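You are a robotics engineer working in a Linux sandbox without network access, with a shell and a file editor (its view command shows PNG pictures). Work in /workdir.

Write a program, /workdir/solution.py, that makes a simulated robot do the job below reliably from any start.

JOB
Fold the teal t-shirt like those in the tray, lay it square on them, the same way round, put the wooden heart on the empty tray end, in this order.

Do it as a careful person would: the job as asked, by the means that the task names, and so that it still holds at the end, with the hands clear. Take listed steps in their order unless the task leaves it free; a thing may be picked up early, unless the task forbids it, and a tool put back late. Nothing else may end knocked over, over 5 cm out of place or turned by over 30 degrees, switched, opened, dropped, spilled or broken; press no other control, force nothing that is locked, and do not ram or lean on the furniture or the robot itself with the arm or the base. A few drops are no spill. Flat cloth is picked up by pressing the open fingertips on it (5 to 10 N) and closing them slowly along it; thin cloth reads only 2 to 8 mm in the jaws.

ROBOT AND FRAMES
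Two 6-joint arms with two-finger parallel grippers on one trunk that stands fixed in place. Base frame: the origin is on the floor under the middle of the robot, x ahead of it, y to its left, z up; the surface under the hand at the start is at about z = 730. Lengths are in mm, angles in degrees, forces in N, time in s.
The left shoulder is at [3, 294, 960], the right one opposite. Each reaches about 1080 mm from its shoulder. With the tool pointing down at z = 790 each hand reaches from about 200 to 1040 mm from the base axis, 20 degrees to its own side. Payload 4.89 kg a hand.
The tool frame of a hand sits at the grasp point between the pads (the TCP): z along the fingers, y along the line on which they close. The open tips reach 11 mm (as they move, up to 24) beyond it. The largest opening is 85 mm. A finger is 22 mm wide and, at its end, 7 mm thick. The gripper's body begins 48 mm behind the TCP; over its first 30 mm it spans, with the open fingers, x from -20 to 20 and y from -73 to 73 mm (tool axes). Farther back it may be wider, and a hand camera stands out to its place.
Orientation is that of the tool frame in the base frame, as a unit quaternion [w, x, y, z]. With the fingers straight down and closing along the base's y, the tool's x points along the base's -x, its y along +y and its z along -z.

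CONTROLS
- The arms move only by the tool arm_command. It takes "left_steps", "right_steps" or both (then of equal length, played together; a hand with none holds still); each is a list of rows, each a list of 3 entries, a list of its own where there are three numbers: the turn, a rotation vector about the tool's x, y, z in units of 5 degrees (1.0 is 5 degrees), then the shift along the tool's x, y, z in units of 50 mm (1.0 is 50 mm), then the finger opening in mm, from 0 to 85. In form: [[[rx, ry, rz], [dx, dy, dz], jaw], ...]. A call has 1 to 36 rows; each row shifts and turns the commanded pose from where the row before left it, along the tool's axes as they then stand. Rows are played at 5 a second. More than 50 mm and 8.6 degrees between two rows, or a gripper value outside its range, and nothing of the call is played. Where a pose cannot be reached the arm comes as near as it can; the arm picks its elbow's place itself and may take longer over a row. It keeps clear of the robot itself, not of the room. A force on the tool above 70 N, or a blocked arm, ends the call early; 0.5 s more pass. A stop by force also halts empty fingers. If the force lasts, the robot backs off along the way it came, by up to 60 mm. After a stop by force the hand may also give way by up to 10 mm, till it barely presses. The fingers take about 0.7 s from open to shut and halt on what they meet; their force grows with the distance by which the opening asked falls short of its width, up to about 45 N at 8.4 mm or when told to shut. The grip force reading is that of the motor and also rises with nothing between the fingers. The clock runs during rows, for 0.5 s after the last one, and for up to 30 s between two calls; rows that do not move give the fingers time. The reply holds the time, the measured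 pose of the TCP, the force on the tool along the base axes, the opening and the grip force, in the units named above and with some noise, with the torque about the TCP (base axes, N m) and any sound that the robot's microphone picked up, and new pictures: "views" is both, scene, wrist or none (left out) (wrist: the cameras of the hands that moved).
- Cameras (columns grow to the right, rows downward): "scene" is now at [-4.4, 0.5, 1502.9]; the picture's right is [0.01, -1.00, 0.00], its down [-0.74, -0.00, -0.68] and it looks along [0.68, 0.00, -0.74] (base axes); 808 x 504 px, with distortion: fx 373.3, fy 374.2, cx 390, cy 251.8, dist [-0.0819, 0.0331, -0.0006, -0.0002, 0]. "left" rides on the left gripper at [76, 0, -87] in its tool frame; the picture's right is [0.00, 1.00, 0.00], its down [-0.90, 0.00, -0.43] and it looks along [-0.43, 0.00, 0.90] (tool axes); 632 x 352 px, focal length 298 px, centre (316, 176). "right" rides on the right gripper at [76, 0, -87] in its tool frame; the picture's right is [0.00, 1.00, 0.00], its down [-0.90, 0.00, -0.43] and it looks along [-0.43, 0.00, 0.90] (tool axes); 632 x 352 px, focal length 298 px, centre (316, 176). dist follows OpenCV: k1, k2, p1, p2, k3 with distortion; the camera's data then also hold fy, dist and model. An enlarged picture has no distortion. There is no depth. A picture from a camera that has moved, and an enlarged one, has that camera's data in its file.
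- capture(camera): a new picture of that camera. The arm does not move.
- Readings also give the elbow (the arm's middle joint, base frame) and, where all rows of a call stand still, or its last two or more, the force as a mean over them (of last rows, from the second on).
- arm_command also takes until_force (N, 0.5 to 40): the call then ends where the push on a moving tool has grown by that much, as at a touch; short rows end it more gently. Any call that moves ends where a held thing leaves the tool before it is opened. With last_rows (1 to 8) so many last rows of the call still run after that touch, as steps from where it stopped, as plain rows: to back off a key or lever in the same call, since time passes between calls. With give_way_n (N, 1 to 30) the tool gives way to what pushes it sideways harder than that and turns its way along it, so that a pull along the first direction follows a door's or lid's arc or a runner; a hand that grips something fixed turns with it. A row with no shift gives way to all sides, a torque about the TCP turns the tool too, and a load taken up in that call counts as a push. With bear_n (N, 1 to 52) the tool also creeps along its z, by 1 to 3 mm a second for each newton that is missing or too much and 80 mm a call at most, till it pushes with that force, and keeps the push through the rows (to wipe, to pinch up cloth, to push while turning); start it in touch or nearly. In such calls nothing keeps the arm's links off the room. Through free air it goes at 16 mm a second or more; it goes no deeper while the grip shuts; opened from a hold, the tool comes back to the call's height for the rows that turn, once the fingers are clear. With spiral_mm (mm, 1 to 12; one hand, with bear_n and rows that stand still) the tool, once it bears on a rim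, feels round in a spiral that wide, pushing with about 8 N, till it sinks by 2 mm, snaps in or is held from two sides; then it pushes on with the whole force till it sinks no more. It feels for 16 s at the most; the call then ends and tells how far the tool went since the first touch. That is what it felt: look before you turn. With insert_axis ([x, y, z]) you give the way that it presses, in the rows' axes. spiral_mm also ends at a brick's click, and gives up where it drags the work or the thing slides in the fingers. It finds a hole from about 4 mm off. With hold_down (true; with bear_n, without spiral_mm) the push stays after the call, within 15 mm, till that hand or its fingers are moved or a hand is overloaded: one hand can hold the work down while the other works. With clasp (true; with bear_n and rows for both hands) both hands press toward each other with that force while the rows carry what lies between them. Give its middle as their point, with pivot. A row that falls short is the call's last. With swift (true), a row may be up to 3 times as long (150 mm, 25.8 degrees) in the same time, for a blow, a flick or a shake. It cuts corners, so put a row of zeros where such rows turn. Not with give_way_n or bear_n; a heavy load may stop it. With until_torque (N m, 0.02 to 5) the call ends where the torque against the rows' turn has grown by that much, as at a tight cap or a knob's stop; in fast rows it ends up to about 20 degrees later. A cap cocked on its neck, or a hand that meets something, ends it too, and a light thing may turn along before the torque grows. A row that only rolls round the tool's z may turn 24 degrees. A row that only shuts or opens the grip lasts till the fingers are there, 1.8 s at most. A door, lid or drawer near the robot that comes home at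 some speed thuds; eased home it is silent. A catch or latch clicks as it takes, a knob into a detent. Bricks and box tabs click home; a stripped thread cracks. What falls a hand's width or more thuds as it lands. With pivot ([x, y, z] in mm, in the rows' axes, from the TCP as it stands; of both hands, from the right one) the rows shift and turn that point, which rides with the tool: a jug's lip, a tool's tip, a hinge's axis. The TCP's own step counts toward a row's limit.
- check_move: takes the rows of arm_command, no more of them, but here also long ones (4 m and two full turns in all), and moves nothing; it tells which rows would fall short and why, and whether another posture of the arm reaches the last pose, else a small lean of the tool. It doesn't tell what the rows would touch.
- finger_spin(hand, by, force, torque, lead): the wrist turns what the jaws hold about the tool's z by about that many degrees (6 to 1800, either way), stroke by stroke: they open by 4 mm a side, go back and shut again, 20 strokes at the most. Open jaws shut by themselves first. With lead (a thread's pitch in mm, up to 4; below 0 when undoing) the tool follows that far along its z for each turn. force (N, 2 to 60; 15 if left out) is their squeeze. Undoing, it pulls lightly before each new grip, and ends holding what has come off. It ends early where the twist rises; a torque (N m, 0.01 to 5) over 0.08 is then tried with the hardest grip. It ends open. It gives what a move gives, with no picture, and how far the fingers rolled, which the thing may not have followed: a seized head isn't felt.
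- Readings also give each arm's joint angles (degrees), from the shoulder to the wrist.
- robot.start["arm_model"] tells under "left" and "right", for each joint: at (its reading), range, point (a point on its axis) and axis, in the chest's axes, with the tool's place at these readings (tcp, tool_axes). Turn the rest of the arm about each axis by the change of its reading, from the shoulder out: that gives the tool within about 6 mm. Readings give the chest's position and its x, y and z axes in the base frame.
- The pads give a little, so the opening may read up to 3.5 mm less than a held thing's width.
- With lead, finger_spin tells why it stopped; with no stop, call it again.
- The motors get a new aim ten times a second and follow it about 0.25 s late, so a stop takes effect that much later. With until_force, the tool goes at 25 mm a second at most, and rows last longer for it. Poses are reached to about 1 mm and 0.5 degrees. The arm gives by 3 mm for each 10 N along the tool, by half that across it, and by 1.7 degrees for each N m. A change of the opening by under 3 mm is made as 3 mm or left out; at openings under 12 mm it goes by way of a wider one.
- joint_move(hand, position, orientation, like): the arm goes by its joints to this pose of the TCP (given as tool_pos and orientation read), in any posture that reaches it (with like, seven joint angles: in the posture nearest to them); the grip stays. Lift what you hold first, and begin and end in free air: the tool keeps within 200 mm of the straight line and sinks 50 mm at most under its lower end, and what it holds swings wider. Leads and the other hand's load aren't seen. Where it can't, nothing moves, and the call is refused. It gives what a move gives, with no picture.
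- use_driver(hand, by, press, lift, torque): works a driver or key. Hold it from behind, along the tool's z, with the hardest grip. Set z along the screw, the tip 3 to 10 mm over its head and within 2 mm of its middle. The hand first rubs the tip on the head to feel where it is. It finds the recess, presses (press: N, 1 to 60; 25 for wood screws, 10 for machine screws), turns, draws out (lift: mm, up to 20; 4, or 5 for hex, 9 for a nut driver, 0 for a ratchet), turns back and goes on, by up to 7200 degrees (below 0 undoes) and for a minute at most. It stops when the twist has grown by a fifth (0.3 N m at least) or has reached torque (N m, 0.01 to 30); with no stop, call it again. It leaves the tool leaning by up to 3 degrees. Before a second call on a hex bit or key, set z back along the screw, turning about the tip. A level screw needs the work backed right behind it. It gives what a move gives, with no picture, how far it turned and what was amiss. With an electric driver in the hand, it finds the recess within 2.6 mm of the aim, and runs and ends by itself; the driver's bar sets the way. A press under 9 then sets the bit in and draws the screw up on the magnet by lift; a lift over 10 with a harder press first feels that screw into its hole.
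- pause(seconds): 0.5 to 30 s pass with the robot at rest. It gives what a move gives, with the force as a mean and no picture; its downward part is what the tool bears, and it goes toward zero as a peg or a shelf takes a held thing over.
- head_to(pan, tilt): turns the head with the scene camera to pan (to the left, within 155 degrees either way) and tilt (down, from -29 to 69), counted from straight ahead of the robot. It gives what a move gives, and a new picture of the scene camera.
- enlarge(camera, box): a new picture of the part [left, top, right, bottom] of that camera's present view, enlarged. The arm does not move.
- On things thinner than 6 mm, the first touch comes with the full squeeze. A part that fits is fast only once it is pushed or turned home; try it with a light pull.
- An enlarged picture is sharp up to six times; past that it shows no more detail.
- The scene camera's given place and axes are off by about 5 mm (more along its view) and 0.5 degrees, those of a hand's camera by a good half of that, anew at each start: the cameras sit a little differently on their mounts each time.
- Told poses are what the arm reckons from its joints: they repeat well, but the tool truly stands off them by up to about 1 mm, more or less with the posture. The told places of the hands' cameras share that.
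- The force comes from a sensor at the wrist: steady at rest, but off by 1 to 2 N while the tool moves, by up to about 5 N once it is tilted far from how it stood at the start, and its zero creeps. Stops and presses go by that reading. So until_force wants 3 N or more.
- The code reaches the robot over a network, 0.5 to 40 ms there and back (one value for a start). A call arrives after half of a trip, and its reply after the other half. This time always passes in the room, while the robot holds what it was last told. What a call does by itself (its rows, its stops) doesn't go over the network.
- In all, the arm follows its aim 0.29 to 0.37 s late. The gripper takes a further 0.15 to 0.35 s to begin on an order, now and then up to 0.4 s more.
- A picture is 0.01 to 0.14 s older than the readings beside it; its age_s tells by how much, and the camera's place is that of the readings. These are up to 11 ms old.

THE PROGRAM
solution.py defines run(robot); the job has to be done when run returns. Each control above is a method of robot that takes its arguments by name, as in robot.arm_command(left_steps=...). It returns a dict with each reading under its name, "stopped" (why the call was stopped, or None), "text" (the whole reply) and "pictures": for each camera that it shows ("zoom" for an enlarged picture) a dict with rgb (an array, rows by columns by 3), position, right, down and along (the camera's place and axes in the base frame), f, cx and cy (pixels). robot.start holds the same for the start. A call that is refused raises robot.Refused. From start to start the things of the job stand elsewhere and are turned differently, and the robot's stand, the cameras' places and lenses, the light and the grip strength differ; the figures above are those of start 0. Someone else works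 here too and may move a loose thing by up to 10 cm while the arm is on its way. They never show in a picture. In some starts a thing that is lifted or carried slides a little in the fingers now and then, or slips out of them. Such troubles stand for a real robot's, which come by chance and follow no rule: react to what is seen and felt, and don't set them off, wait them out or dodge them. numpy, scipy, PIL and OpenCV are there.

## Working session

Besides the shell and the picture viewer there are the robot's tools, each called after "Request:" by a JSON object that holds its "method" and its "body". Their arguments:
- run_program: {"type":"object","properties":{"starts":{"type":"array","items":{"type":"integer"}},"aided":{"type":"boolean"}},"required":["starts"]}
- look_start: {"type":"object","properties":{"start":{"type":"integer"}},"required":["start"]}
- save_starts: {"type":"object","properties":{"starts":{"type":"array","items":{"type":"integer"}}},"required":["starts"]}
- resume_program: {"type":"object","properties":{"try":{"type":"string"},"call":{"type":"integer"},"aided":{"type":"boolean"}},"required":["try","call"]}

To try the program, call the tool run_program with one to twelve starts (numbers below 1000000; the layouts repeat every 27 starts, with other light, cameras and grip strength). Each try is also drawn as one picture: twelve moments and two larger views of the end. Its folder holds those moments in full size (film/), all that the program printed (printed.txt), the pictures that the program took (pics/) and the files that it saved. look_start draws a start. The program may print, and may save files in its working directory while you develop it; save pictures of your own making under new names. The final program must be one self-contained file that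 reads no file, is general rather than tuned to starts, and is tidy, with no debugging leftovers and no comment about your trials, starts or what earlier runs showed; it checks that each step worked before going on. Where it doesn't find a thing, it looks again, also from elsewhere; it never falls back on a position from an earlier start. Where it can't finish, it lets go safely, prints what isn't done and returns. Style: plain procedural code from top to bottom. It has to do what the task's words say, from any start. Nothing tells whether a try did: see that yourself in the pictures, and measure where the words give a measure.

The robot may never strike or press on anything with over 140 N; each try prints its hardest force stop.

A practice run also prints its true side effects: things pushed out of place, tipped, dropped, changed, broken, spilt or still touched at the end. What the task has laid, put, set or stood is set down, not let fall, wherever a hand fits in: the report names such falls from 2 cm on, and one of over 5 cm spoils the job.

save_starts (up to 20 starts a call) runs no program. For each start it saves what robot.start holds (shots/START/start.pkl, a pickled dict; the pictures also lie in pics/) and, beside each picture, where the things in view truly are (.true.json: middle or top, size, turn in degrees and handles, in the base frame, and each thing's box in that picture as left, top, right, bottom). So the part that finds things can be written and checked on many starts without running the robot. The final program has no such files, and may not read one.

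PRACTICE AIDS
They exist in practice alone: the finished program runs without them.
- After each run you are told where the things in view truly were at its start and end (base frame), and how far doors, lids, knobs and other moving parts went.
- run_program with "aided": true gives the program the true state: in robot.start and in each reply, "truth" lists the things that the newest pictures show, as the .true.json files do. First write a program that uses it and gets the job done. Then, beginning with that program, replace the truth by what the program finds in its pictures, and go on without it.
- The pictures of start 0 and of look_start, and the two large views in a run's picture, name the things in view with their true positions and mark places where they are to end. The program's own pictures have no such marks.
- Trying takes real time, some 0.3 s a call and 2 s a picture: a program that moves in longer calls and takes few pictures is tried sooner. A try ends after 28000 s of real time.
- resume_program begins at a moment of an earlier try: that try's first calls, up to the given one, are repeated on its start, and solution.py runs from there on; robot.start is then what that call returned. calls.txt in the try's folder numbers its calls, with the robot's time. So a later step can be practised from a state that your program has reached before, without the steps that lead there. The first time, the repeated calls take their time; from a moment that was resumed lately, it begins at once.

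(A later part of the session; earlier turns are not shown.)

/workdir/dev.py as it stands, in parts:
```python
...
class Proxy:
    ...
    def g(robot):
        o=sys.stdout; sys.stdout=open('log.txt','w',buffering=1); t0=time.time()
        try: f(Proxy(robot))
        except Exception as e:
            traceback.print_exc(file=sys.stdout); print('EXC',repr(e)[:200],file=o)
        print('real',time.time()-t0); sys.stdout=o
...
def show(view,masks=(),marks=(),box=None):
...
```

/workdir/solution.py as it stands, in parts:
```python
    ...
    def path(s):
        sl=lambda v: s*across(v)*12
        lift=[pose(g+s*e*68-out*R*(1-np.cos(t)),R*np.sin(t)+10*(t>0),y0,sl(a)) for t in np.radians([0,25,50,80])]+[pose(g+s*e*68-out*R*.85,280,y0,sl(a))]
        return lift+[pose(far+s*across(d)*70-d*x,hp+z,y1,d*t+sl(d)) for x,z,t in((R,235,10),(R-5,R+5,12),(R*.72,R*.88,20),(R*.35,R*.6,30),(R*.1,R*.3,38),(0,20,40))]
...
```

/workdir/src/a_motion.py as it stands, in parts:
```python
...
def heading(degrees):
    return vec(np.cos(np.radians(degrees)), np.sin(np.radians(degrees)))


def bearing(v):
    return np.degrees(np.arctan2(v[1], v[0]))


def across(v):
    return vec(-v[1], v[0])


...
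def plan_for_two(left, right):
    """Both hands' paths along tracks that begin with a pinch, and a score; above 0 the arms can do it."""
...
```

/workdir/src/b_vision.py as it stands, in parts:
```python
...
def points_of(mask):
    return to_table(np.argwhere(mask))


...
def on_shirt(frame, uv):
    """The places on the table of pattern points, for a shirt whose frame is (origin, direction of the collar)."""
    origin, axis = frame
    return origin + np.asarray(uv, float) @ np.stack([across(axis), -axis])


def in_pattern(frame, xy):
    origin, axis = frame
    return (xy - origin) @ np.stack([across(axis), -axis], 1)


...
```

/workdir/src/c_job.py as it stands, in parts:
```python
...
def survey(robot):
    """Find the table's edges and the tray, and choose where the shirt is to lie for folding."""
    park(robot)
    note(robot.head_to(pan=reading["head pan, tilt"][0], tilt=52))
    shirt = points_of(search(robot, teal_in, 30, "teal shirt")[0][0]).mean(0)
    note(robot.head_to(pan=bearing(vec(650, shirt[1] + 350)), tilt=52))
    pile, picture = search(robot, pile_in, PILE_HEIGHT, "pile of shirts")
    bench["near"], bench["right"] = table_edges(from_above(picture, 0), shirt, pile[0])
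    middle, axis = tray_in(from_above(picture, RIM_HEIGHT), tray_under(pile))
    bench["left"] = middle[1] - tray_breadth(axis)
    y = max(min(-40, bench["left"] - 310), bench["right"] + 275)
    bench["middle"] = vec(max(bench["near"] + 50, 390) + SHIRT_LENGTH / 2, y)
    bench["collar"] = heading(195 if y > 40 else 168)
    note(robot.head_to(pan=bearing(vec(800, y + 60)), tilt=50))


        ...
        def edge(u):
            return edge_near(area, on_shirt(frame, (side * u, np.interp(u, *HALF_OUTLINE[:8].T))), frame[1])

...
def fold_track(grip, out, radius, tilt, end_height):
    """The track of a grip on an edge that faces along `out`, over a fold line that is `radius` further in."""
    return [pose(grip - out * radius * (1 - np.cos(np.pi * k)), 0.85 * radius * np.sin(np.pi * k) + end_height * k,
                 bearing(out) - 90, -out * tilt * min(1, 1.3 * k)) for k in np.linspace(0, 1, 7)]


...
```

```bash
cd /workdir; cat dev.py; cat solution.py | head -40; cat mont.py; cat tmp/t6.py
```

```text
"""dev helpers: logging proxy, variants, pictures"""
import sys,os,re,time,traceback,numpy as np,cv2,json,fcntl
sys.path.insert(0,'/workdir')
import lib
np.set_printoptions(suppress=True,precision=0,linewidth=200)
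class Proxy:
    def __init__(s,robot):
        s._r=robot; s.start=robot.start; s.Refused=robot.Refused; s.n=0; s.t0=time.time(); s.truth=robot.start.get('truth'); s.q=dict(robot.start)
    def __getattr__(s,name):
        def f(**kw):
            r=getattr(s._r,name)(**kw); s.n+=1; s.q.update(r); q=s.q
            if r.get('truth'): s.truth=r['truth']
            who='<'.join(fr.name for fr in traceback.extract_stack()[-2:-5:-1])
            print(f"#{s.n} {who} t={q['time']:.0f}", *[f"|{h[0]} {np.array(q[h+'_tool_pos'])} F{np.array(q[h+'_force'])} w{q[h+'_gripper_width']}" for h in('left','right') if name=='arm_command' and h+'_steps' in kw], name if name!='arm_command' else '', (r['stopped'] or '')[:60] ,flush=True)
            ex=[l[:220] for l in r['text'].split('\n') if not re.match(r'(left|right|chest|head|time|taken|stopped in row \d+ \(\w+ hand\): the force on the tool changed)',l) and 'it has an f' not in l]
            if ex: print('    ',ex)
            return r
        return f
    def thing(s,n):
        for t in s.truth or []:
            if n in t['name']: return t
def variant():
    with open('/workdir/tmp/counter','a+') as f:
        fcntl.flock(f,fcntl.LOCK_EX); f.seek(0); n=len(f.read()); f.write('x')
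    return n
def start_no():
    m=re.search(r'start(\d+)',os.getcwd()); return int(m.group(1)) if m else -1
def logged(f):
    def g(robot):
        o=sys.stdout; sys.stdout=open('log.txt','w',buffering=1); t0=time.time()
        try: f(Proxy(robot))
        except Exception as e:
            traceback.print_exc(file=sys.stdout); print('EXC',repr(e)[:200],file=o)
        print('real',time.time()-t0); sys.stdout=o
    return g
def snap(robot,name,centre,half=230,z=737):
    cam=robot.capture(camera='scene')['pictures']['scene']
    u=lib.project(cam,[[centre[0]+a,centre[1]+b,z] for a in(-half,half) for b in(-half,half)])
    H,W=cam['rgb'].shape[:2]
    c=robot.enlarge(camera='scene',box=[int(v) for v in (*np.maximum(u.min(0),0),*np.minimum(u.max(0),[W-1,H-1]))])['pictures']['zoom']
    r,k=np.mgrid[:2*half,:2*half]
    uv=lib.project(c,np.stack([centre[0]+half-r,centre[1]+half-k,np.full(r.shape,z)],-1)).astype(np.float32)
    cv2.imwrite(f'v{robot.n:03d}_{name}.png',cv2.remap(c['rgb'],uv[...,0],uv[...,1],cv2.INTER_LINEAR)[...,::-1])
    print('truth',robot.thing('teal'))
    return cam
def show(view,masks=(),marks=(),box=None):
    im=np.ascontiguousarray(np.clip(np.exp(view['logs'])-4,0,255).astype(np.uint8)[...,::-1])
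    for m,c in zip(masks,[(255,255,255),(0,0,255),(0,255,0),(255,0,255)]):
        if m is not None: cv2.drawContours(im,cv2.findContours(m.astype(np.uint8),cv2.RETR_LIST,cv2.CHAIN_APPROX_NONE)[0],-1,c,1)
    for q in marks: cv2.circle(im,(int(round((1150-q[1])/2)),int(round((1300-q[0])/2))),2,(0,255,255),-1)
    if box is not None:
        r,c,h=int((1300-box[0])/2),int((1150-box[1])/2),int(box[2]/2); im=cv2.copyMakeBorder(im,h,h,h,h,0)[r:r+2*h,c:c+2*h]
    return im
exec(open('/workdir/exp.py').read())
@logged
def run(robot):
    note(robot.start); jaws.update(left=30,right=40)
    d=heading(-13); G=vec(649,406)+d*25-across(d)*124; yaw=-13
    go(robot,{'left':[pose(G,120,yaw)]},swift=True,views='wrist')
    go(robot,{'left':[pose(G,25,yaw)]})
    r=go(robot,{'left':[pose(G,7,yaw)]},until_force=5,step=6)
    set_jaws(robot,['left'],0)
    r=go(robot,{'left':[pose(G+vec(-70,-130),7,yaw)]},until_force=15,step=5,views='both'); print(robot.truth)
    set_jaws(robot,['left'],24); park(robot,['left'])
    area,_=see(robot,'half',vec(700,100),15,350)
    M,a,L,W=rectangle(area,vec(1,0)); e=across(a); print(M,a,L,W)
    C=vec(696,390) if r['stopped'] else vec(626,260)
    c=over_pile(robot,C,'pile'); f=purple_in(from_above(c,44)); Cp,d,Lp,Wp=rectangle(f[0],vec(1,0)); print(Cp,bearing(d),Lp,Wp)
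    hp=46
    if r['stopped']: Cp,hp=vec(550,0),0
    out=-a; R=L-32; g=M+out*(L/2-32); y0=bearing(out)-90; y1=y0+wrap(bearing(d)-bearing(a),360)
    far=Cp+d*(Lp/2-25)
    def path(s):
        sl=lambda v: s*across(v)*12
        lift=[pose(g+s*e*68-out*R*(1-np.cos(t)),R*np.sin(t)+10*(t>0),y0,sl(a)) for t in np.radians([0,25,50,80])]+[pose(g+s*e*68-out*R*.85,280,y0,sl(a))]
        return lift+[pose(far+s*across(d)*70-d*x,hp+z,y1,d*t+sl(d)) for x,z,t in((R,235,10),(R-5,R+5,12),(R*.72,R*.88,20),(R*.35,R*.6,30),(R*.1,R*.3,38),(0,20,40))]
    paths,outs=assign(path(1),path(-1),[out,out])
    O=pinch(robot,paths,outs,area,jaw=50,height=16,zz=15,force=9); O=sum(O.values())/2
    go(robot,{h:[q+O for q in p[1:5]] for h,p in paths.items()},step=30,views='both')
    go(robot,{h:p[5:6] for h,p in paths.items()},step=30,views='both')
    go(robot,{h:p[6:9] for h,p in paths.items()},step=20,views='both')
    go(robot,{h:p[9:] for h,p in paths.items()},step=20,views='both')
    leave(robot,list(paths),30)
    see(robot,'laid',Cp,55,200); over_pile(robot,Cp,'final'); print(robot.truth)
#!/usr/bin/env python3
"""mont.py out cols width files... : tile pictures"""
import sys,cv2,numpy as np,os
def mont(ims,cols,w,labels=None):
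    t=[]
    for k,i in enumerate(ims):
        s=w/i.shape[1]; i=cv2.resize(i,(w,int(round(i.shape[0]*s))),interpolation=cv2.INTER_AREA if s<1 else cv2.INTER_CUBIC)
        if labels: cv2.putText(i,labels[k],(4,16),0,.5,(0,255,255),1)
        t.append(i)
    rows=[]
    for r in range(0,len(t),cols):
        g=t[r:r+cols]; h=max(i.shape[0] for i in g); o=np.zeros((h,w*cols,3),np.uint8)
        for k,i in enumerate(g): o[:i.shape[0],k*w:(k+1)*w]=i
        rows.append(o)
    return np.vstack(rows)
if __name__=='__main__':
    fs=sys.argv[4:]
    cv2.imwrite(sys.argv[1],mont([cv2.imread(f) for f in fs],int(sys.argv[2]),int(sys.argv[3]),[(f.split('/')[-3][:12]+' ' if f.count('/')>2 else '')+os.path.basename(f)[:-4] for f in fs]))
import sys,pickle,glob; sys.path.insert(0,'/workdir')
from dev import *
for f in sorted(glob.glob('src/*.py')): exec(open(f).read())
def info(pl):
    sc,p=pl
    if p is None: return 'x'
    return f"{sc:.0f}/{min(map(arm_gap,p['left'],p['right'])):.0f}/{max(np.linalg.norm(p[h][0][4:]) for h in p):.0f}"
L={0:(302,-530,232,-8),2:(334,-118,575,11),10:(404,-476,285,4),13:(192,-262,480,-8),14:(296,-156,595,6),21:(186,-632,125,-2),12:(248,-620,97,14),19:(292,-420,310,19),4:(292,-522,215,-17)}
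for s,(xn,yr,yl,ty) in L.items():
    t=time.time(); bench.update(near=xn,right=yr,left=yl)
    y=max(min(-40,yl-310),yr+275); bench['middle']=vec(max(xn+50,390)+218,y); bench['collar']=heading(195 if y>40 else 168)
    a=bench['collar']; fr=(bench['middle']+218*a,a); R=[]
    def both(tr): return max((plan_for_two(*o) for o in(tr,tr[::-1])),key=lambda p:p[0])
    for sd in(1,-1):
        out=sd*across(a); R.append(info(both([fold_track(on_shirt(fr,(sd*205,128)),out,116,40,22),fold_track(on_shirt(fr,(sd*129,415)),out,40,40,18)])))
    R.append(info(both([fold_track(on_shirt(fr,(u,409)),-a,178,35,28) for u in(66,-66)])))
    pk=on_shirt(fr,[(95,0),(-95,0),(95,229),(-95,229)]); d=heading(ty); tr=vec(max(xn+195,540),pk[:,1].max()+50+tray_breadth(d)); pc=tr+35*d
    g=[on_shirt(fr,(-k*66,195)) for k in(1,-1)]; e=[pc-d*72+k*66*across(d) for k in(1,-1)]
    R.append(info(plan_for_two(*lay_tracks(g,-a,e,-d,195,185,44))))
    yc=np.clip(0,yr+340,yl-340); R.append('| D')
    for th in(40,-40):
        b=heading(th); f2=(vec(max(xn+70,420)+200,yc+np.sign(th)*100),b); edge=('shoulders',[on_shirt(f2,(k*175,90)) for k in(1,-1)],b,355)
        R.append(info(plan_final_lay(edge,True))); pl=plan_crosswise_lay(edge); R.append(info(pl))
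        ends=[pl[1][h][-1][:2] for h in SIDE]; w=unit((pl[1]['left'][-1]-pl[1]['left'][6])[:2]); R.append(f"y{ends[0][1]:.0f}")
        edge=('shoulders',ends,w,355); R+=[info(plan_final_lay(edge,fu)) for fu in(0,1)]; R.append('|')
    edge=('hem',[on_shirt(fr,(k*137,409)) for k in(1,-1)],-a,410); R.append(info(plan_final_lay(edge,0))); R.append(info(plan_crosswise_lay(edge)))
    print(s,bench['middle'],tr,*R,f'{time.time()-t:.0f}s')
```

```bash
cd /workdir; cat > devsol.py <<'EOF'
import sys,glob; sys.path.insert(0,'/workdir')
from dev import *
for _f in sorted(glob.glob('/workdir/src/*.py')): exec(compile(open(_f).read(),_f,'exec'))
_R={}
def _wrap(name):
    def deco(g):
        f=globals()[name]; globals()[name]=lambda *a,**k: g(f,*a,**k)
    return deco
@_wrap('from_above')
def _(f,*a,**k):
    v=f(*a,**k); _R['view']=v; return v
def _save(name,masks=(),marks=(),box=None):
    cv2.imwrite(f"v{_R['r'].n:03d}_{name}.jpg",show(_R['view'],masks,marks,box))
@_wrap('see_shirt')
def _(f,robot,h):
    r=f(robot,h); c=points_of(r[0]); m=(c.min(0)+c.max(0))/2
    who=[fr.name for fr in traceback.extract_stack() if 'src' in fr.filename][-1]
    print('  SEE',who,'area %.2f'%(r[0].sum()*4/SHIRT_AREA),'white',r[1].sum()*4,m); _save(who,r,(),(*m,max(200,np.ptp(c,axis=0).max()/2+50))); return r
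@_wrap('match')
def _(f,area,part,anchor):
    r=f(area,part,anchor); print('  MATCH',anchor,'hem' if anchor>100 else 'whole' if part(np.array([0.]),np.array([200.]))[0] else 'sh','%.1f'%r[1],r[0][0],'%.0f'%bearing(r[0][1])); return r
@_wrap('covered')
def _(f,*a):
    r=f(*a); print('   cov',a[2:],'%.2f'%r); return r
@_wrap('offset_seen')
def _(f,pic,area,place,h):
    r=f(pic,area,place,h); print('  OFFSET',place,r[0],'%.3f'%r[1]); _save('off',[area],[place,place+r[0]],(*place,130)); return r
for _n in('plan_final_lay','plan_crosswise_lay'):
    @_wrap(_n)
    def _(f,edge,*a):
        r=f(edge,*a); print('  PLAN',f.__name__,edge[0],np.array(edge[1]).ravel(),a,'%.0f'%r[0]); return r
@_wrap('rectangle')
def _(f,m,al):
    r=f(m,al); b=(np.abs(in_pattern(r[:2],points_of(m)))-vec(r[3],r[2])/2).max(0)
    print('  RECT',r[0],'%.1f %.0f x %.0f'%(bearing(r[1]),r[2],r[3]),'beyond',b); return r
@_wrap('tray_in')
def _(f,v,g):
    r=f(v,g); print('  TRAY',r[0],'%.1f'%bearing(r[1]),'guess',g[0],'%.1f'%bearing(g[1]))
    _save('tray',(),on_shirt(r,[(125,190),(-125,190),(125,-190),(-125,-190)]),(*r[0],260)); return r
@_wrap('view_from_left_hand')
def _(f,robot,place,h):
    r=f(robot,place,h); _save('lefthand',(),(),(*place,240)); return r
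@_wrap('survey')
def _(f,robot):
    f(robot); print('  BENCH',bench)
@_wrap('see_heart')
def _(f,robot):
    r=f(robot); print('  HEART',r); return r
_run=run
exec(open('/workdir/devextra.py').read())
@logged
def run(robot):
    _R['r']=robot; _run(robot)
EOF
echo > devextra.py
echo "exec(open('/workdir/devsol.py').read())" > solution.py
python3 - <<'EOF'
import re
s=open('/workdir/src/c_job.py').read()
s=s.replace('''    y = max(min(-40, bench["left"] - 310), bench["right"] + 275)
    bench["middle"] = vec(max(bench["near"] + 50, 390) + SHIRT_LENGTH / 2, y)
    bench["collar"] = heading(195 if y > 40 else 168)
''','''    y = max(min(-40, bench["left"] - 290), bench["right"] + 275)
    bench["middle"] = vec(max(bench["near"] + 50, 390) + SHIRT_LENGTH / 2, y)
    bench["collar"] = heading(195 if y > 40 or y < -130 else 168)
''')
open('/workdir/src/c_job.py','w').write(s)
t=open('/workdir/tmp/t6.py').read()
t=t.replace("yl-310","yl-290").replace("195 if y>40 else","195 if y>40 or y<-130 else")
open('/workdir/tmp/t6.py','w').write(t)
EOF
python3 tmp/t6.py
```

```text
0 [608. -58.] [540. 280.] 62/76/0 62/63/0 42/91/24 42/59/24 | D 54/170/0 17/30/0 y-183 54/67/0 55/88/4 | 56/170/0 59/78/0 y0 56/104/0 24/15/0 | 57/126/0 56/60/0 3s
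2 [608. 157.] [540. 461.] 62/47/0 62/65/0 42/63/24 41/60/24 | D 56/181/0 57/73/0 y0 56/98/0 1/-9/0 | 55/115/0 -4/-19/0 y0 56/98/0 1/-9/0 | 54/126/8 22/14/8 4s
10 [672. -40.] [599. 286.] 62/70/0 57/45/16 42/91/24 43/56/24 | D 54/173/0 28/33/0 y-130 54/53/0 51/76/18 | 57/173/0 -8/-2/0 y-130 54/53/0 51/76/18 | 56/126/2 25/44/2 4s
13 [608.  13.] [540. 351.] 62/78/0 59/75/8 43/56/24 43/57/24 | D 55/202/0 59/81/0 y0 53/106/0 34/22/0 | 57/173/0 31/40/0 y153 57/74/0 53/66/0 | 57/126/0 55/60/0 3s
14 [608. 119.] [540. 408.] 62/58/0 62/75/0 42/71/24 41/60/24 | D 56/155/0 58/80/0 y0 56/105/0 28/18/0 | 54/142/0 -5/-20/0 y0 56/105/0 28/18/0 | 57/126/0 56/60/0 3s
21 [ 608. -165.] [540. 111.] -448/63/30 61/88/0 44/59/24 40/85/24 | D 58/120/0 -5/-20/0 y0 43/66/12 35/22/0 | 54/148/0 58/81/0 y0 43/66/12 35/22/0 | 58/97/0 53/60/0 3s
12 [ 608. -193.] [540. 119.] -448/63/30 61/84/0 44/59/24 41/45/24 | D 58/101/0 -6/-21/0 y-3 36/91/24 35/22/0 | 54/125/0 57/82/0 y-3 36/91/24 35/22/0 | 58/97/0 52/60/0 3s
19 [608. -40.] [540. 328.] 62/76/0 62/69/0 42/91/24 42/52/24 | D 54/200/0 43/59/0 y-105 54/81/0 52/41/0 | 56/173/0 59/81/0 y0 56/106/0 30/21/0 | 57/126/0 49/55/0 3s
4 [608. -75.] [540. 288.] 62/75/0 62/59/0 42/91/24 42/57/24 | D 54/166/0 7/23/0 y-200 54/68/0 54/98/6 | 56/164/0 59/81/0 y0 56/106/0 30/21/0 | 57/126/0 56/60/0 3s
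```

```bash
cd /workdir; cat > tmp/t7.py <<'EOF'
exec(open('/workdir/tmp/t6.py').read().split('L={')[0])
def both(tr): return max((plan_for_two(*o) for o in(tr,tr[::-1])),key=lambda p:p[0])
for x in (608,570):
  for y in(-200,-160,-120,-60,0,60,120,160):
    R=[]
    for ang in(160,168,175,180,187,195):
        a=heading(ang); fr=(vec(x,y)+218*a,a); S=[]
        for sd in(1,-1):
            out=sd*across(a); S.append(both([fold_track(on_shirt(fr,(sd*205,128)),out,116,40,22),fold_track(on_shirt(fr,(sd*129,415)),out,40,40,18)])[0])
        S.append(both([fold_track(on_shirt(fr,(u,409)),-a,178,35,28) for u in(66,-66)])[0])
        R.append('/'.join('%.0f'%max(s,-99) for s in S).ljust(12))
    print(x,y,*R)
EOF
python3 tmp/t7.py
```

```text
608 -200 62/60/-99    59/41/41     29/55/42     7/57/43      -99/62/44    -99/61/44   
608 -160 62/62/-99    62/52/42     44/40/42     24/51/43     -5/62/43     -99/61/44   
608 -120 62/62/42     62/62/42     54/43/42     35/61/42     9/62/43      -16/62/44   
608 -60 62/62/43     62/62/42     61/51/42     49/61/42     56/61/42     56/62/43    
608 0 62/60/43     62/60/43     61/60/42     61/61/42     60/61/42     60/62/43    
608 60 62/57/44     62/56/43     61/56/42     61/49/42     59/62/42     62/62/42    
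608 120 61/-37/44    62/-12/43    62/17/43     61/35/42     43/61/42     62/62/42    
608 160 61/-99/44    62/-16/44    62/2/43      51/24/43     46/51/42     62/62/42    
570 -200 62/53/41     62/51/42     38/42/42     26/61/43     14/61/44     -99/61/44   
570 -160 62/62/42     62/57/42     52/56/42     33/61/42     18/61/43     -1/61/44    
570 -120 62/62/42     61/61/42     61/61/42     54/61/42     54/61/43     54/61/44    
570 -60 61/61/43     61/61/42     61/61/42     59/61/42     59/61/42     60/61/43    
570 0 61/61/43     61/61/43     61/61/42     61/61/42     61/61/42     61/61/43    
570 60 61/60/44     61/59/43     61/59/43     61/59/42     61/61/42     61/61/42    
570 120 61/54/44     61/54/43     61/54/43     61/54/42     60/61/42     61/61/42    
570 160 61/-99/44    61/6/44      61/20/43     61/33/42     50/60/42     58/62/42    
```

```bash
cd /workdir; sed -i 's/heading(195 if y > 40 or y < -130 else 168)/heading(195 if y > 40 else 171)/' src/c_job.py; grep -n '"collar"\] =' src/c_job.py
```

```text
55:    bench["collar"] = heading(195 if y > 40 else 171)
```

Request:
{"method": "run_program", "body": {"starts": [0,1,2,4,5,7,9,10,12,13,20,21]}}

```text
start 0: the program ran to its end; ended at 1060 s after 535 calls; force stops 0; side effects: kid tee is still touched; picture: runs/014_start0/film.png
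truly, at the start (base frame, mm): teal t-shirt middle [612.0, -378.0, 763.0], its own corners (two of the hem, then the upper outer ends) [[533.0, -326.0, 732.0], [709.0, -305.0, 735.0], [680.0, -374.0, 731.0], [590.0, -381.0, 731.0]], the middle of its top edge [677.0, -396.0, 732.0], 18% lying open; wooden heart middle [857.0, -383.0, 739.0], turned 137.0 degrees; empty tray end top [609.0, 401.0, 734.0], turned -98.0 degrees
truly, at the end (base frame, mm): teal t-shirt middle [603.0, -8.0, 836.0], its own corners (two of the hem, then the upper outer ends) [[749.0, 160.0, 735.0], [453.0, 117.0, 733.0], [378.0, -79.0, 937.0], [840.0, -45.0, 901.0]], the middle of its top edge [603.0, -9.0, 902.0], 48% lying open; wooden heart middle [857.0, -383.0, 739.0], turned 137.0 degrees; empty tray end top [609.0, 401.0, 734.0], turned -98.0 degrees
EXC Trouble('the left hand did not get where it was sent')

start 1: the program ran to its end; ended at 1834 s after 1003 calls; force stops 0; side effects: none; picture: runs/014_start1/film.png
truly, at the start (base frame, mm): teal t-shirt middle [632.0, -300.0, 763.0], its own corners (two of the hem, then the upper outer ends) [[564.0, -233.0, 732.0], [741.0, -245.0, 735.0], [700.0, -308.0, 731.0], [610.0, -299.0, 731.0]], the middle of its top edge [692.0, -329.0, 732.0], 18% lying open; wooden heart middle [789.0, -288.0, 739.0], turned -173.0 degrees; empty tray end top [527.0, 434.0, 734.0], turned -103.0 degrees; folded purple t-shirt middle [696.0, 390.0, 765.0], turned -102.0 degrees
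truly, at the end (base frame, mm): teal t-shirt middle [705.0, 363.0, 785.0], its own corners (two of the hem, then the upper outer ends) [[756.0, 432.0, 779.0], [717.0, 279.0, 770.0], [796.0, 321.0, 778.0], [741.0, 344.0, 776.0]], the middle of its top edge [833.0, 359.0, 748.0], 33% lying open; wooden heart middle [512.0, 428.0, 743.0], turned -164.0 degrees; empty tray end top [525.0, 430.0, 734.0], turned -104.0 degrees
truly, parts that move: ceiling light switch rocker turns from -7 (shut) to 7 (open) degrees: -7 at the start, -7 to -7 on the way, -7 at the end

start 2: the program ran to its end; ended at 747 s after 373 calls; force stops 0; side effects: none; picture: runs/014_start2/film.png
truly, at the start (base frame, mm): teal t-shirt middle [687.0, 16.0, 763.0], its own corners (two of the hem, then the upper outer ends) [[606.0, 65.0, 732.0], [780.0, 94.0, 735.0], [755.0, 23.0, 731.0], [666.0, 12.0, 731.0]], the middle of its top edge [753.0, 1.0, 732.0], 18% lying open; wooden heart middle [879.0, 70.0, 739.0], turned 180.0 degrees; empty tray end top [694.0, 710.0, 734.0], turned -79.0 degrees
truly, at the end (base frame, mm): teal t-shirt middle [461.0, 194.0, 739.0], its own corners (two of the hem, then the upper outer ends) [[397.0, 470.0, 740.0], [522.0, 275.0, 732.0], [409.0, -19.0, 731.0], [631.0, 264.0, 731.0]], the middle of its top edge [525.0, 41.0, 732.0], 51% lying open; wooden heart middle [904.0, -56.0, 739.0], turned -158.0 degrees; empty tray end top [694.0, 710.0, 734.0], turned -79.0 degrees
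EXC Trouble('the left hand did not get where it was sent')

start 4: the program ran to its end; ended at 104 s after 60 calls; force stops 0; side effects: none; picture: runs/014_start4/film.png
truly, at the start (base frame, mm): teal t-shirt middle [634.0, -352.0, 763.0], its own corners (two of the hem, then the upper outer ends) [[572.0, -281.0, 732.0], [747.0, -307.0, 735.0], [701.0, -366.0, 731.0], [613.0, -349.0, 731.0]], the middle of its top edge [692.0, -386.0, 732.0], 18% lying open; wooden heart middle [962.0, -384.0, 739.0], turned 34.0 degrees; empty tray end top [686.0, 428.0, 734.0], turned -107.0 degrees
truly, at the end (base frame, mm): teal t-shirt middle [572.0, -74.0, 736.0], its own corners (two of the hem, then the upper outer ends) [[726.0, 151.0, 737.0], [421.0, 120.0, 733.0], [343.0, -212.0, 738.0], [800.0, -153.0, 741.0]], the middle of its top edge [568.0, -142.0, 736.0], 78% lying open; empty tray end top [686.0, 428.0, 734.0], turned -107.0 degrees
EXC Trouble('the left hand did not get where it was sent')

start 5: the program ran to its end; ended at 2256 s after 1129 calls; force stops 3, the hardest at 80 N; side effects: tee tray tipped; kid pile tipped; kid pile tipped; kid pile was pushed out of place; tee tray was pushed out of place; kid pile was pushed out of place; picture: runs/014_start5/film.png
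truly, at the start (base frame, mm): teal t-shirt middle [662.0, -310.0, 763.0], its own corners (two of the hem, then the upper outer ends) [[594.0, -244.0, 732.0], [770.0, -254.0, 735.0], [730.0, -317.0, 731.0], [640.0, -309.0, 731.0]], the middle of its top edge [723.0, -338.0, 732.0], 18% lying open; wooden heart middle [887.0, -326.0, 739.0], turned -15.0 degrees; empty tray end top [631.0, 433.0, 734.0], turned -93.0 degrees
truly, at the end (base frame, mm): teal t-shirt middle [576.0, -8.0, 742.0], its own corners (two of the hem, then the upper outer ends) [[715.0, 231.0, 739.0], [404.0, 179.0, 741.0], [351.0, -119.0, 746.0], [811.0, -83.0, 758.0]], the middle of its top edge [573.0, -145.0, 776.0], 82% lying open; wooden heart middle [900.0, -412.0, 739.0], turned 0.0 degrees; empty tray end top [710.0, -411.0, 752.0], turned 149.0 degrees; folded purple t-shirt middle [605.0, 407.0, 740.0], turned 65.0 degrees

start 7: the program ran to its end; ended at 658 s after 465 calls; force stops 1, the hardest at 84 N; side effects: none; picture: runs/014_start7/film.png
truly, at the start (base frame, mm): teal t-shirt middle [595.0, -366.0, 763.0], its own corners (two of the hem, then the upper outer ends) [[543.0, -287.0, 732.0], [713.0, -335.0, 735.0], [660.0, -388.0, 731.0], [575.0, -360.0, 731.0]], the middle of its top edge [649.0, -407.0, 732.0], 19% lying open; wooden heart middle [935.0, -370.0, 739.0], turned -175.0 degrees; empty tray end top [609.0, 391.0, 734.0], turned -100.0 degrees; folded purple t-shirt middle [781.0, 355.0, 765.0], turned -99.0 degrees; gift tray middle [732.0, 368.0, 738.0], turned -100.0 degrees
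truly, at the end (base frame, mm): teal t-shirt middle [449.0, -115.0, 742.0], its own corners (two of the hem, then the upper outer ends) [[550.0, -224.0, 732.0], [446.0, -349.0, 732.0], [593.0, -116.0, 732.0], [459.0, 46.0, 731.0]], the middle of its top edge [457.0, 69.0, 748.0], 45% lying open; wooden heart middle [901.0, -466.0, 739.0], turned 178.0 degrees; empty tray end top [609.0, 391.0, 734.0], turned -100.0 degrees

start 9: the program ran to its end; ended at 1979 s after 1037 calls; force stops 0; side effects: none; picture: runs/014_start9/film.png
truly, at the start (base frame, mm): teal t-shirt middle [572.0, -428.0, 763.0], its own corners (two of the hem, then the upper outer ends) [[492.0, -378.0, 732.0], [666.0, -351.0, 735.0], [640.0, -421.0, 731.0], [551.0, -432.0, 731.0]], the middle of its top edge [638.0, -444.0, 732.0], 18% lying open; wooden heart middle [816.0, -322.0, 739.0], turned 22.0 degrees; empty tray end top [637.0, 329.0, 734.0], turned -69.0 degrees; gift tray middle [753.0, 374.0, 738.0], turned -69.0 degrees
truly, at the end (base frame, mm): teal t-shirt middle [614.0, -98.0, 747.0], its own corners (two of the hem, then the upper outer ends) [[471.0, -55.0, 732.0], [760.0, -77.0, 731.0], [851.0, -114.0, 743.0], [388.0, -79.0, 741.0]], the middle of its top edge [616.0, -45.0, 756.0], 30% lying open; wooden heart middle [901.0, -452.0, 739.0], turned -1.0 degrees; empty tray end top [637.0, 329.0, 734.0], turned -69.0 degrees

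start 10: the program ran to its end; ended at 2130 s after 1061 calls; force stops 0; side effects: none; picture: runs/014_start10/film.png
truly, at the start (base frame, mm): teal t-shirt middle [743.0, -332.0, 763.0], its own corners (two of the hem, then the upper outer ends) [[650.0, -314.0, 732.0], [803.0, -226.0, 735.0], [804.0, -301.0, 731.0], [724.0, -343.0, 731.0]], the middle of its top edge [810.0, -323.0, 732.0], 18% lying open; wooden heart middle [953.0, -296.0, 739.0], turned -143.0 degrees; empty tray end top [784.0, 414.0, 734.0], turned -86.0 degrees
truly, at the end (base frame, mm): teal t-shirt middle [528.0, -46.0, 738.0], its own corners (two of the hem, then the upper outer ends) [[471.0, -318.0, 739.0], [521.0, -105.0, 736.0], [450.0, 200.0, 744.0], [732.0, -141.0, 734.0]], the middle of its top edge [628.0, 89.0, 732.0], 62% lying open; wooden heart middle [961.0, -410.0, 739.0], turned -138.0 degrees; empty tray end top [784.0, 414.0, 734.0], turned -86.0 degrees

start 12: the program ran to its end; ended at 801 s after 434 calls; force stops 6, the hardest at 84 N; side effects: tee tray tipped; kid pile tipped; tee tray broken; kid pile was pushed out of place; kid pile was pushed out of place; tee tray was pushed out of place; picture: runs/014_start12/film.png
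truly, at the start (base frame, mm): teal t-shirt middle [588.0, -504.0, 763.0], its own corners (two of the hem, then the upper outer ends) [[524.0, -434.0, 732.0], [700.0, -456.0, 735.0], [656.0, -516.0, 731.0], [567.0, -502.0, 731.0]], the middle of its top edge [647.0, -536.0, 732.0], 18% lying open; wooden heart middle [763.0, -520.0, 739.0], turned -178.0 degrees; empty tray end top [606.0, 234.0, 734.0], turned -76.0 degrees
truly, at the end (base frame, mm): teal t-shirt middle [640.0, -355.0, 996.0], its own corners (two of the hem, then the upper outer ends) [[602.0, -168.0, 1094.0], [702.0, -349.0, 997.0], [617.0, -420.0, 790.0], [603.0, -338.0, 1007.0]], the middle of its top edge [686.0, -403.0, 896.0], 15% lying open; wooden heart middle [766.0, -525.0, 739.0], turned 173.0 degrees; empty tray end top [609.0, -247.0, 1033.0], turned -74.0 degrees; gift tray middle [577.0, -240.0, 912.0], turned -74.0 degrees; folded yellow t-shirt middle [593.0, -115.0, 743.0], turned 111.0 degrees
truly, parts that move: window sash turns from 0 (shut) to 80 (open) degrees: 0 at the start, 0 to 0 on the way, 0 at the end
EXC Trouble('a move was stopped: stopped in row 4 (left hand): the force on the tool passed its limit at 77 N (the readings are from after the stop); the commanded pose is now the measured one')

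start 13: the program ran to its end; ended at 1311 s after 685 calls; force stops 0; side effects: none; picture: runs/014_start13/film.png
truly, at the start (base frame, mm): teal t-shirt middle [576.0, -175.0, 763.0], its own corners (two of the hem, then the upper outer ends) [[501.0, -118.0, 732.0], [677.0, -107.0, 735.0], [645.0, -175.0, 731.0], [555.0, -177.0, 731.0]], the middle of its top edge [640.0, -196.0, 732.0], 18% lying open; wooden heart middle [749.0, -183.0, 739.0], turned 114.0 degrees; empty tray end top [528.0, 649.0, 734.0], turned -98.0 degrees
truly, at the end (base frame, mm): teal t-shirt middle [444.0, 54.0, 744.0], its own corners (two of the hem, then the upper outer ends) [[488.0, 257.0, 734.0], [420.0, 246.0, 734.0], [532.0, -27.0, 731.0], [551.0, -2.0, 731.0]], the middle of its top edge [415.0, -143.0, 746.0], 38% lying open; wooden heart middle [898.0, -198.0, 739.0], turned 154.0 degrees
truly, parts that move: ceiling light switch rocker turns from -7 (shut) to 7 (open) degrees: -7 at the start, -7 to -7 on the way, -7 at the end

start 20: the program ran to its end; ended at 2111 s after 1062 calls; force stops 1, the hardest at 94 N; side effects: none; picture: runs/014_start20/film.png
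truly, at the start (base frame, mm): teal t-shirt middle [725.0, -312.0, 763.0], its own corners (two of the hem, then the upper outer ends) [[641.0, -269.0, 732.0], [813.0, -229.0, 735.0], [792.0, -301.0, 731.0], [704.0, -318.0, 731.0]], the middle of its top edge [791.0, -323.0, 732.0], 18% lying open; wooden heart middle [874.0, -349.0, 739.0], turned -176.0 degrees; empty tray end top [676.0, 455.0, 734.0], turned -99.0 degrees; folded purple t-shirt middle [848.0, 424.0, 765.0], turned -97.0 degrees; gift tray middle [800.0, 436.0, 738.0], turned -99.0 degrees; folded yellow t-shirt middle [858.0, 420.0, 744.0], turned -100.0 degrees
truly, at the end (base frame, mm): teal t-shirt middle [459.0, -38.0, 738.0], its own corners (two of the hem, then the upper outer ends) [[421.0, 220.0, 732.0], [528.0, 2.0, 736.0], [430.0, -301.0, 745.0], [609.0, 100.0, 733.0]], the middle of its top edge [558.0, -149.0, 732.0], 54% lying open; wooden heart middle [902.0, -406.0, 739.0], turned -176.0 degrees; empty tray end top [676.0, 455.0, 734.0], turned -99.0 degrees
truly, parts that move: window handle turns from 0 (shut) to 90 (open) degrees: 0 at the start, 0 to 0 on the way, 0 at the end

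start 21: the program ran to its end; ended at 2387 s after 1219 calls; force stops 2, the hardest at 83 N; side effects: none; picture: runs/014_start21/film.png
truly, at the start (base frame, mm): teal t-shirt middle [533.0, -512.0, 763.0], its own corners (two of the hem, then the upper outer ends) [[463.0, -450.0, 732.0], [639.0, -453.0, 735.0], [602.0, -517.0, 731.0], [512.0, -512.0, 731.0]], the middle of its top edge [595.0, -539.0, 732.0], 18% lying open; wooden heart middle [719.0, -484.0, 739.0], turned 137.0 degrees; empty tray end top [625.0, 260.0, 734.0], turned -92.0 degrees
truly, at the end (base frame, mm): teal t-shirt middle [658.0, -370.0, 745.0], its own corners (two of the hem, then the upper outer ends) [[821.0, -395.0, 732.0], [754.0, -368.0, 774.0], [418.0, -373.0, 750.0], [836.0, -356.0, 742.0]], the middle of its top edge [600.0, -369.0, 762.0], 34% lying open; wooden heart middle [907.0, -565.0, 739.0], turned 122.0 degrees; empty tray end top [625.0, 260.0, 734.0], turned -92.0 degrees
truly, parts that move: window sash turns from 0 (shut) to 80 (open) degrees: 0 at the start, 0 to 0 on the way, 0 at the end
```

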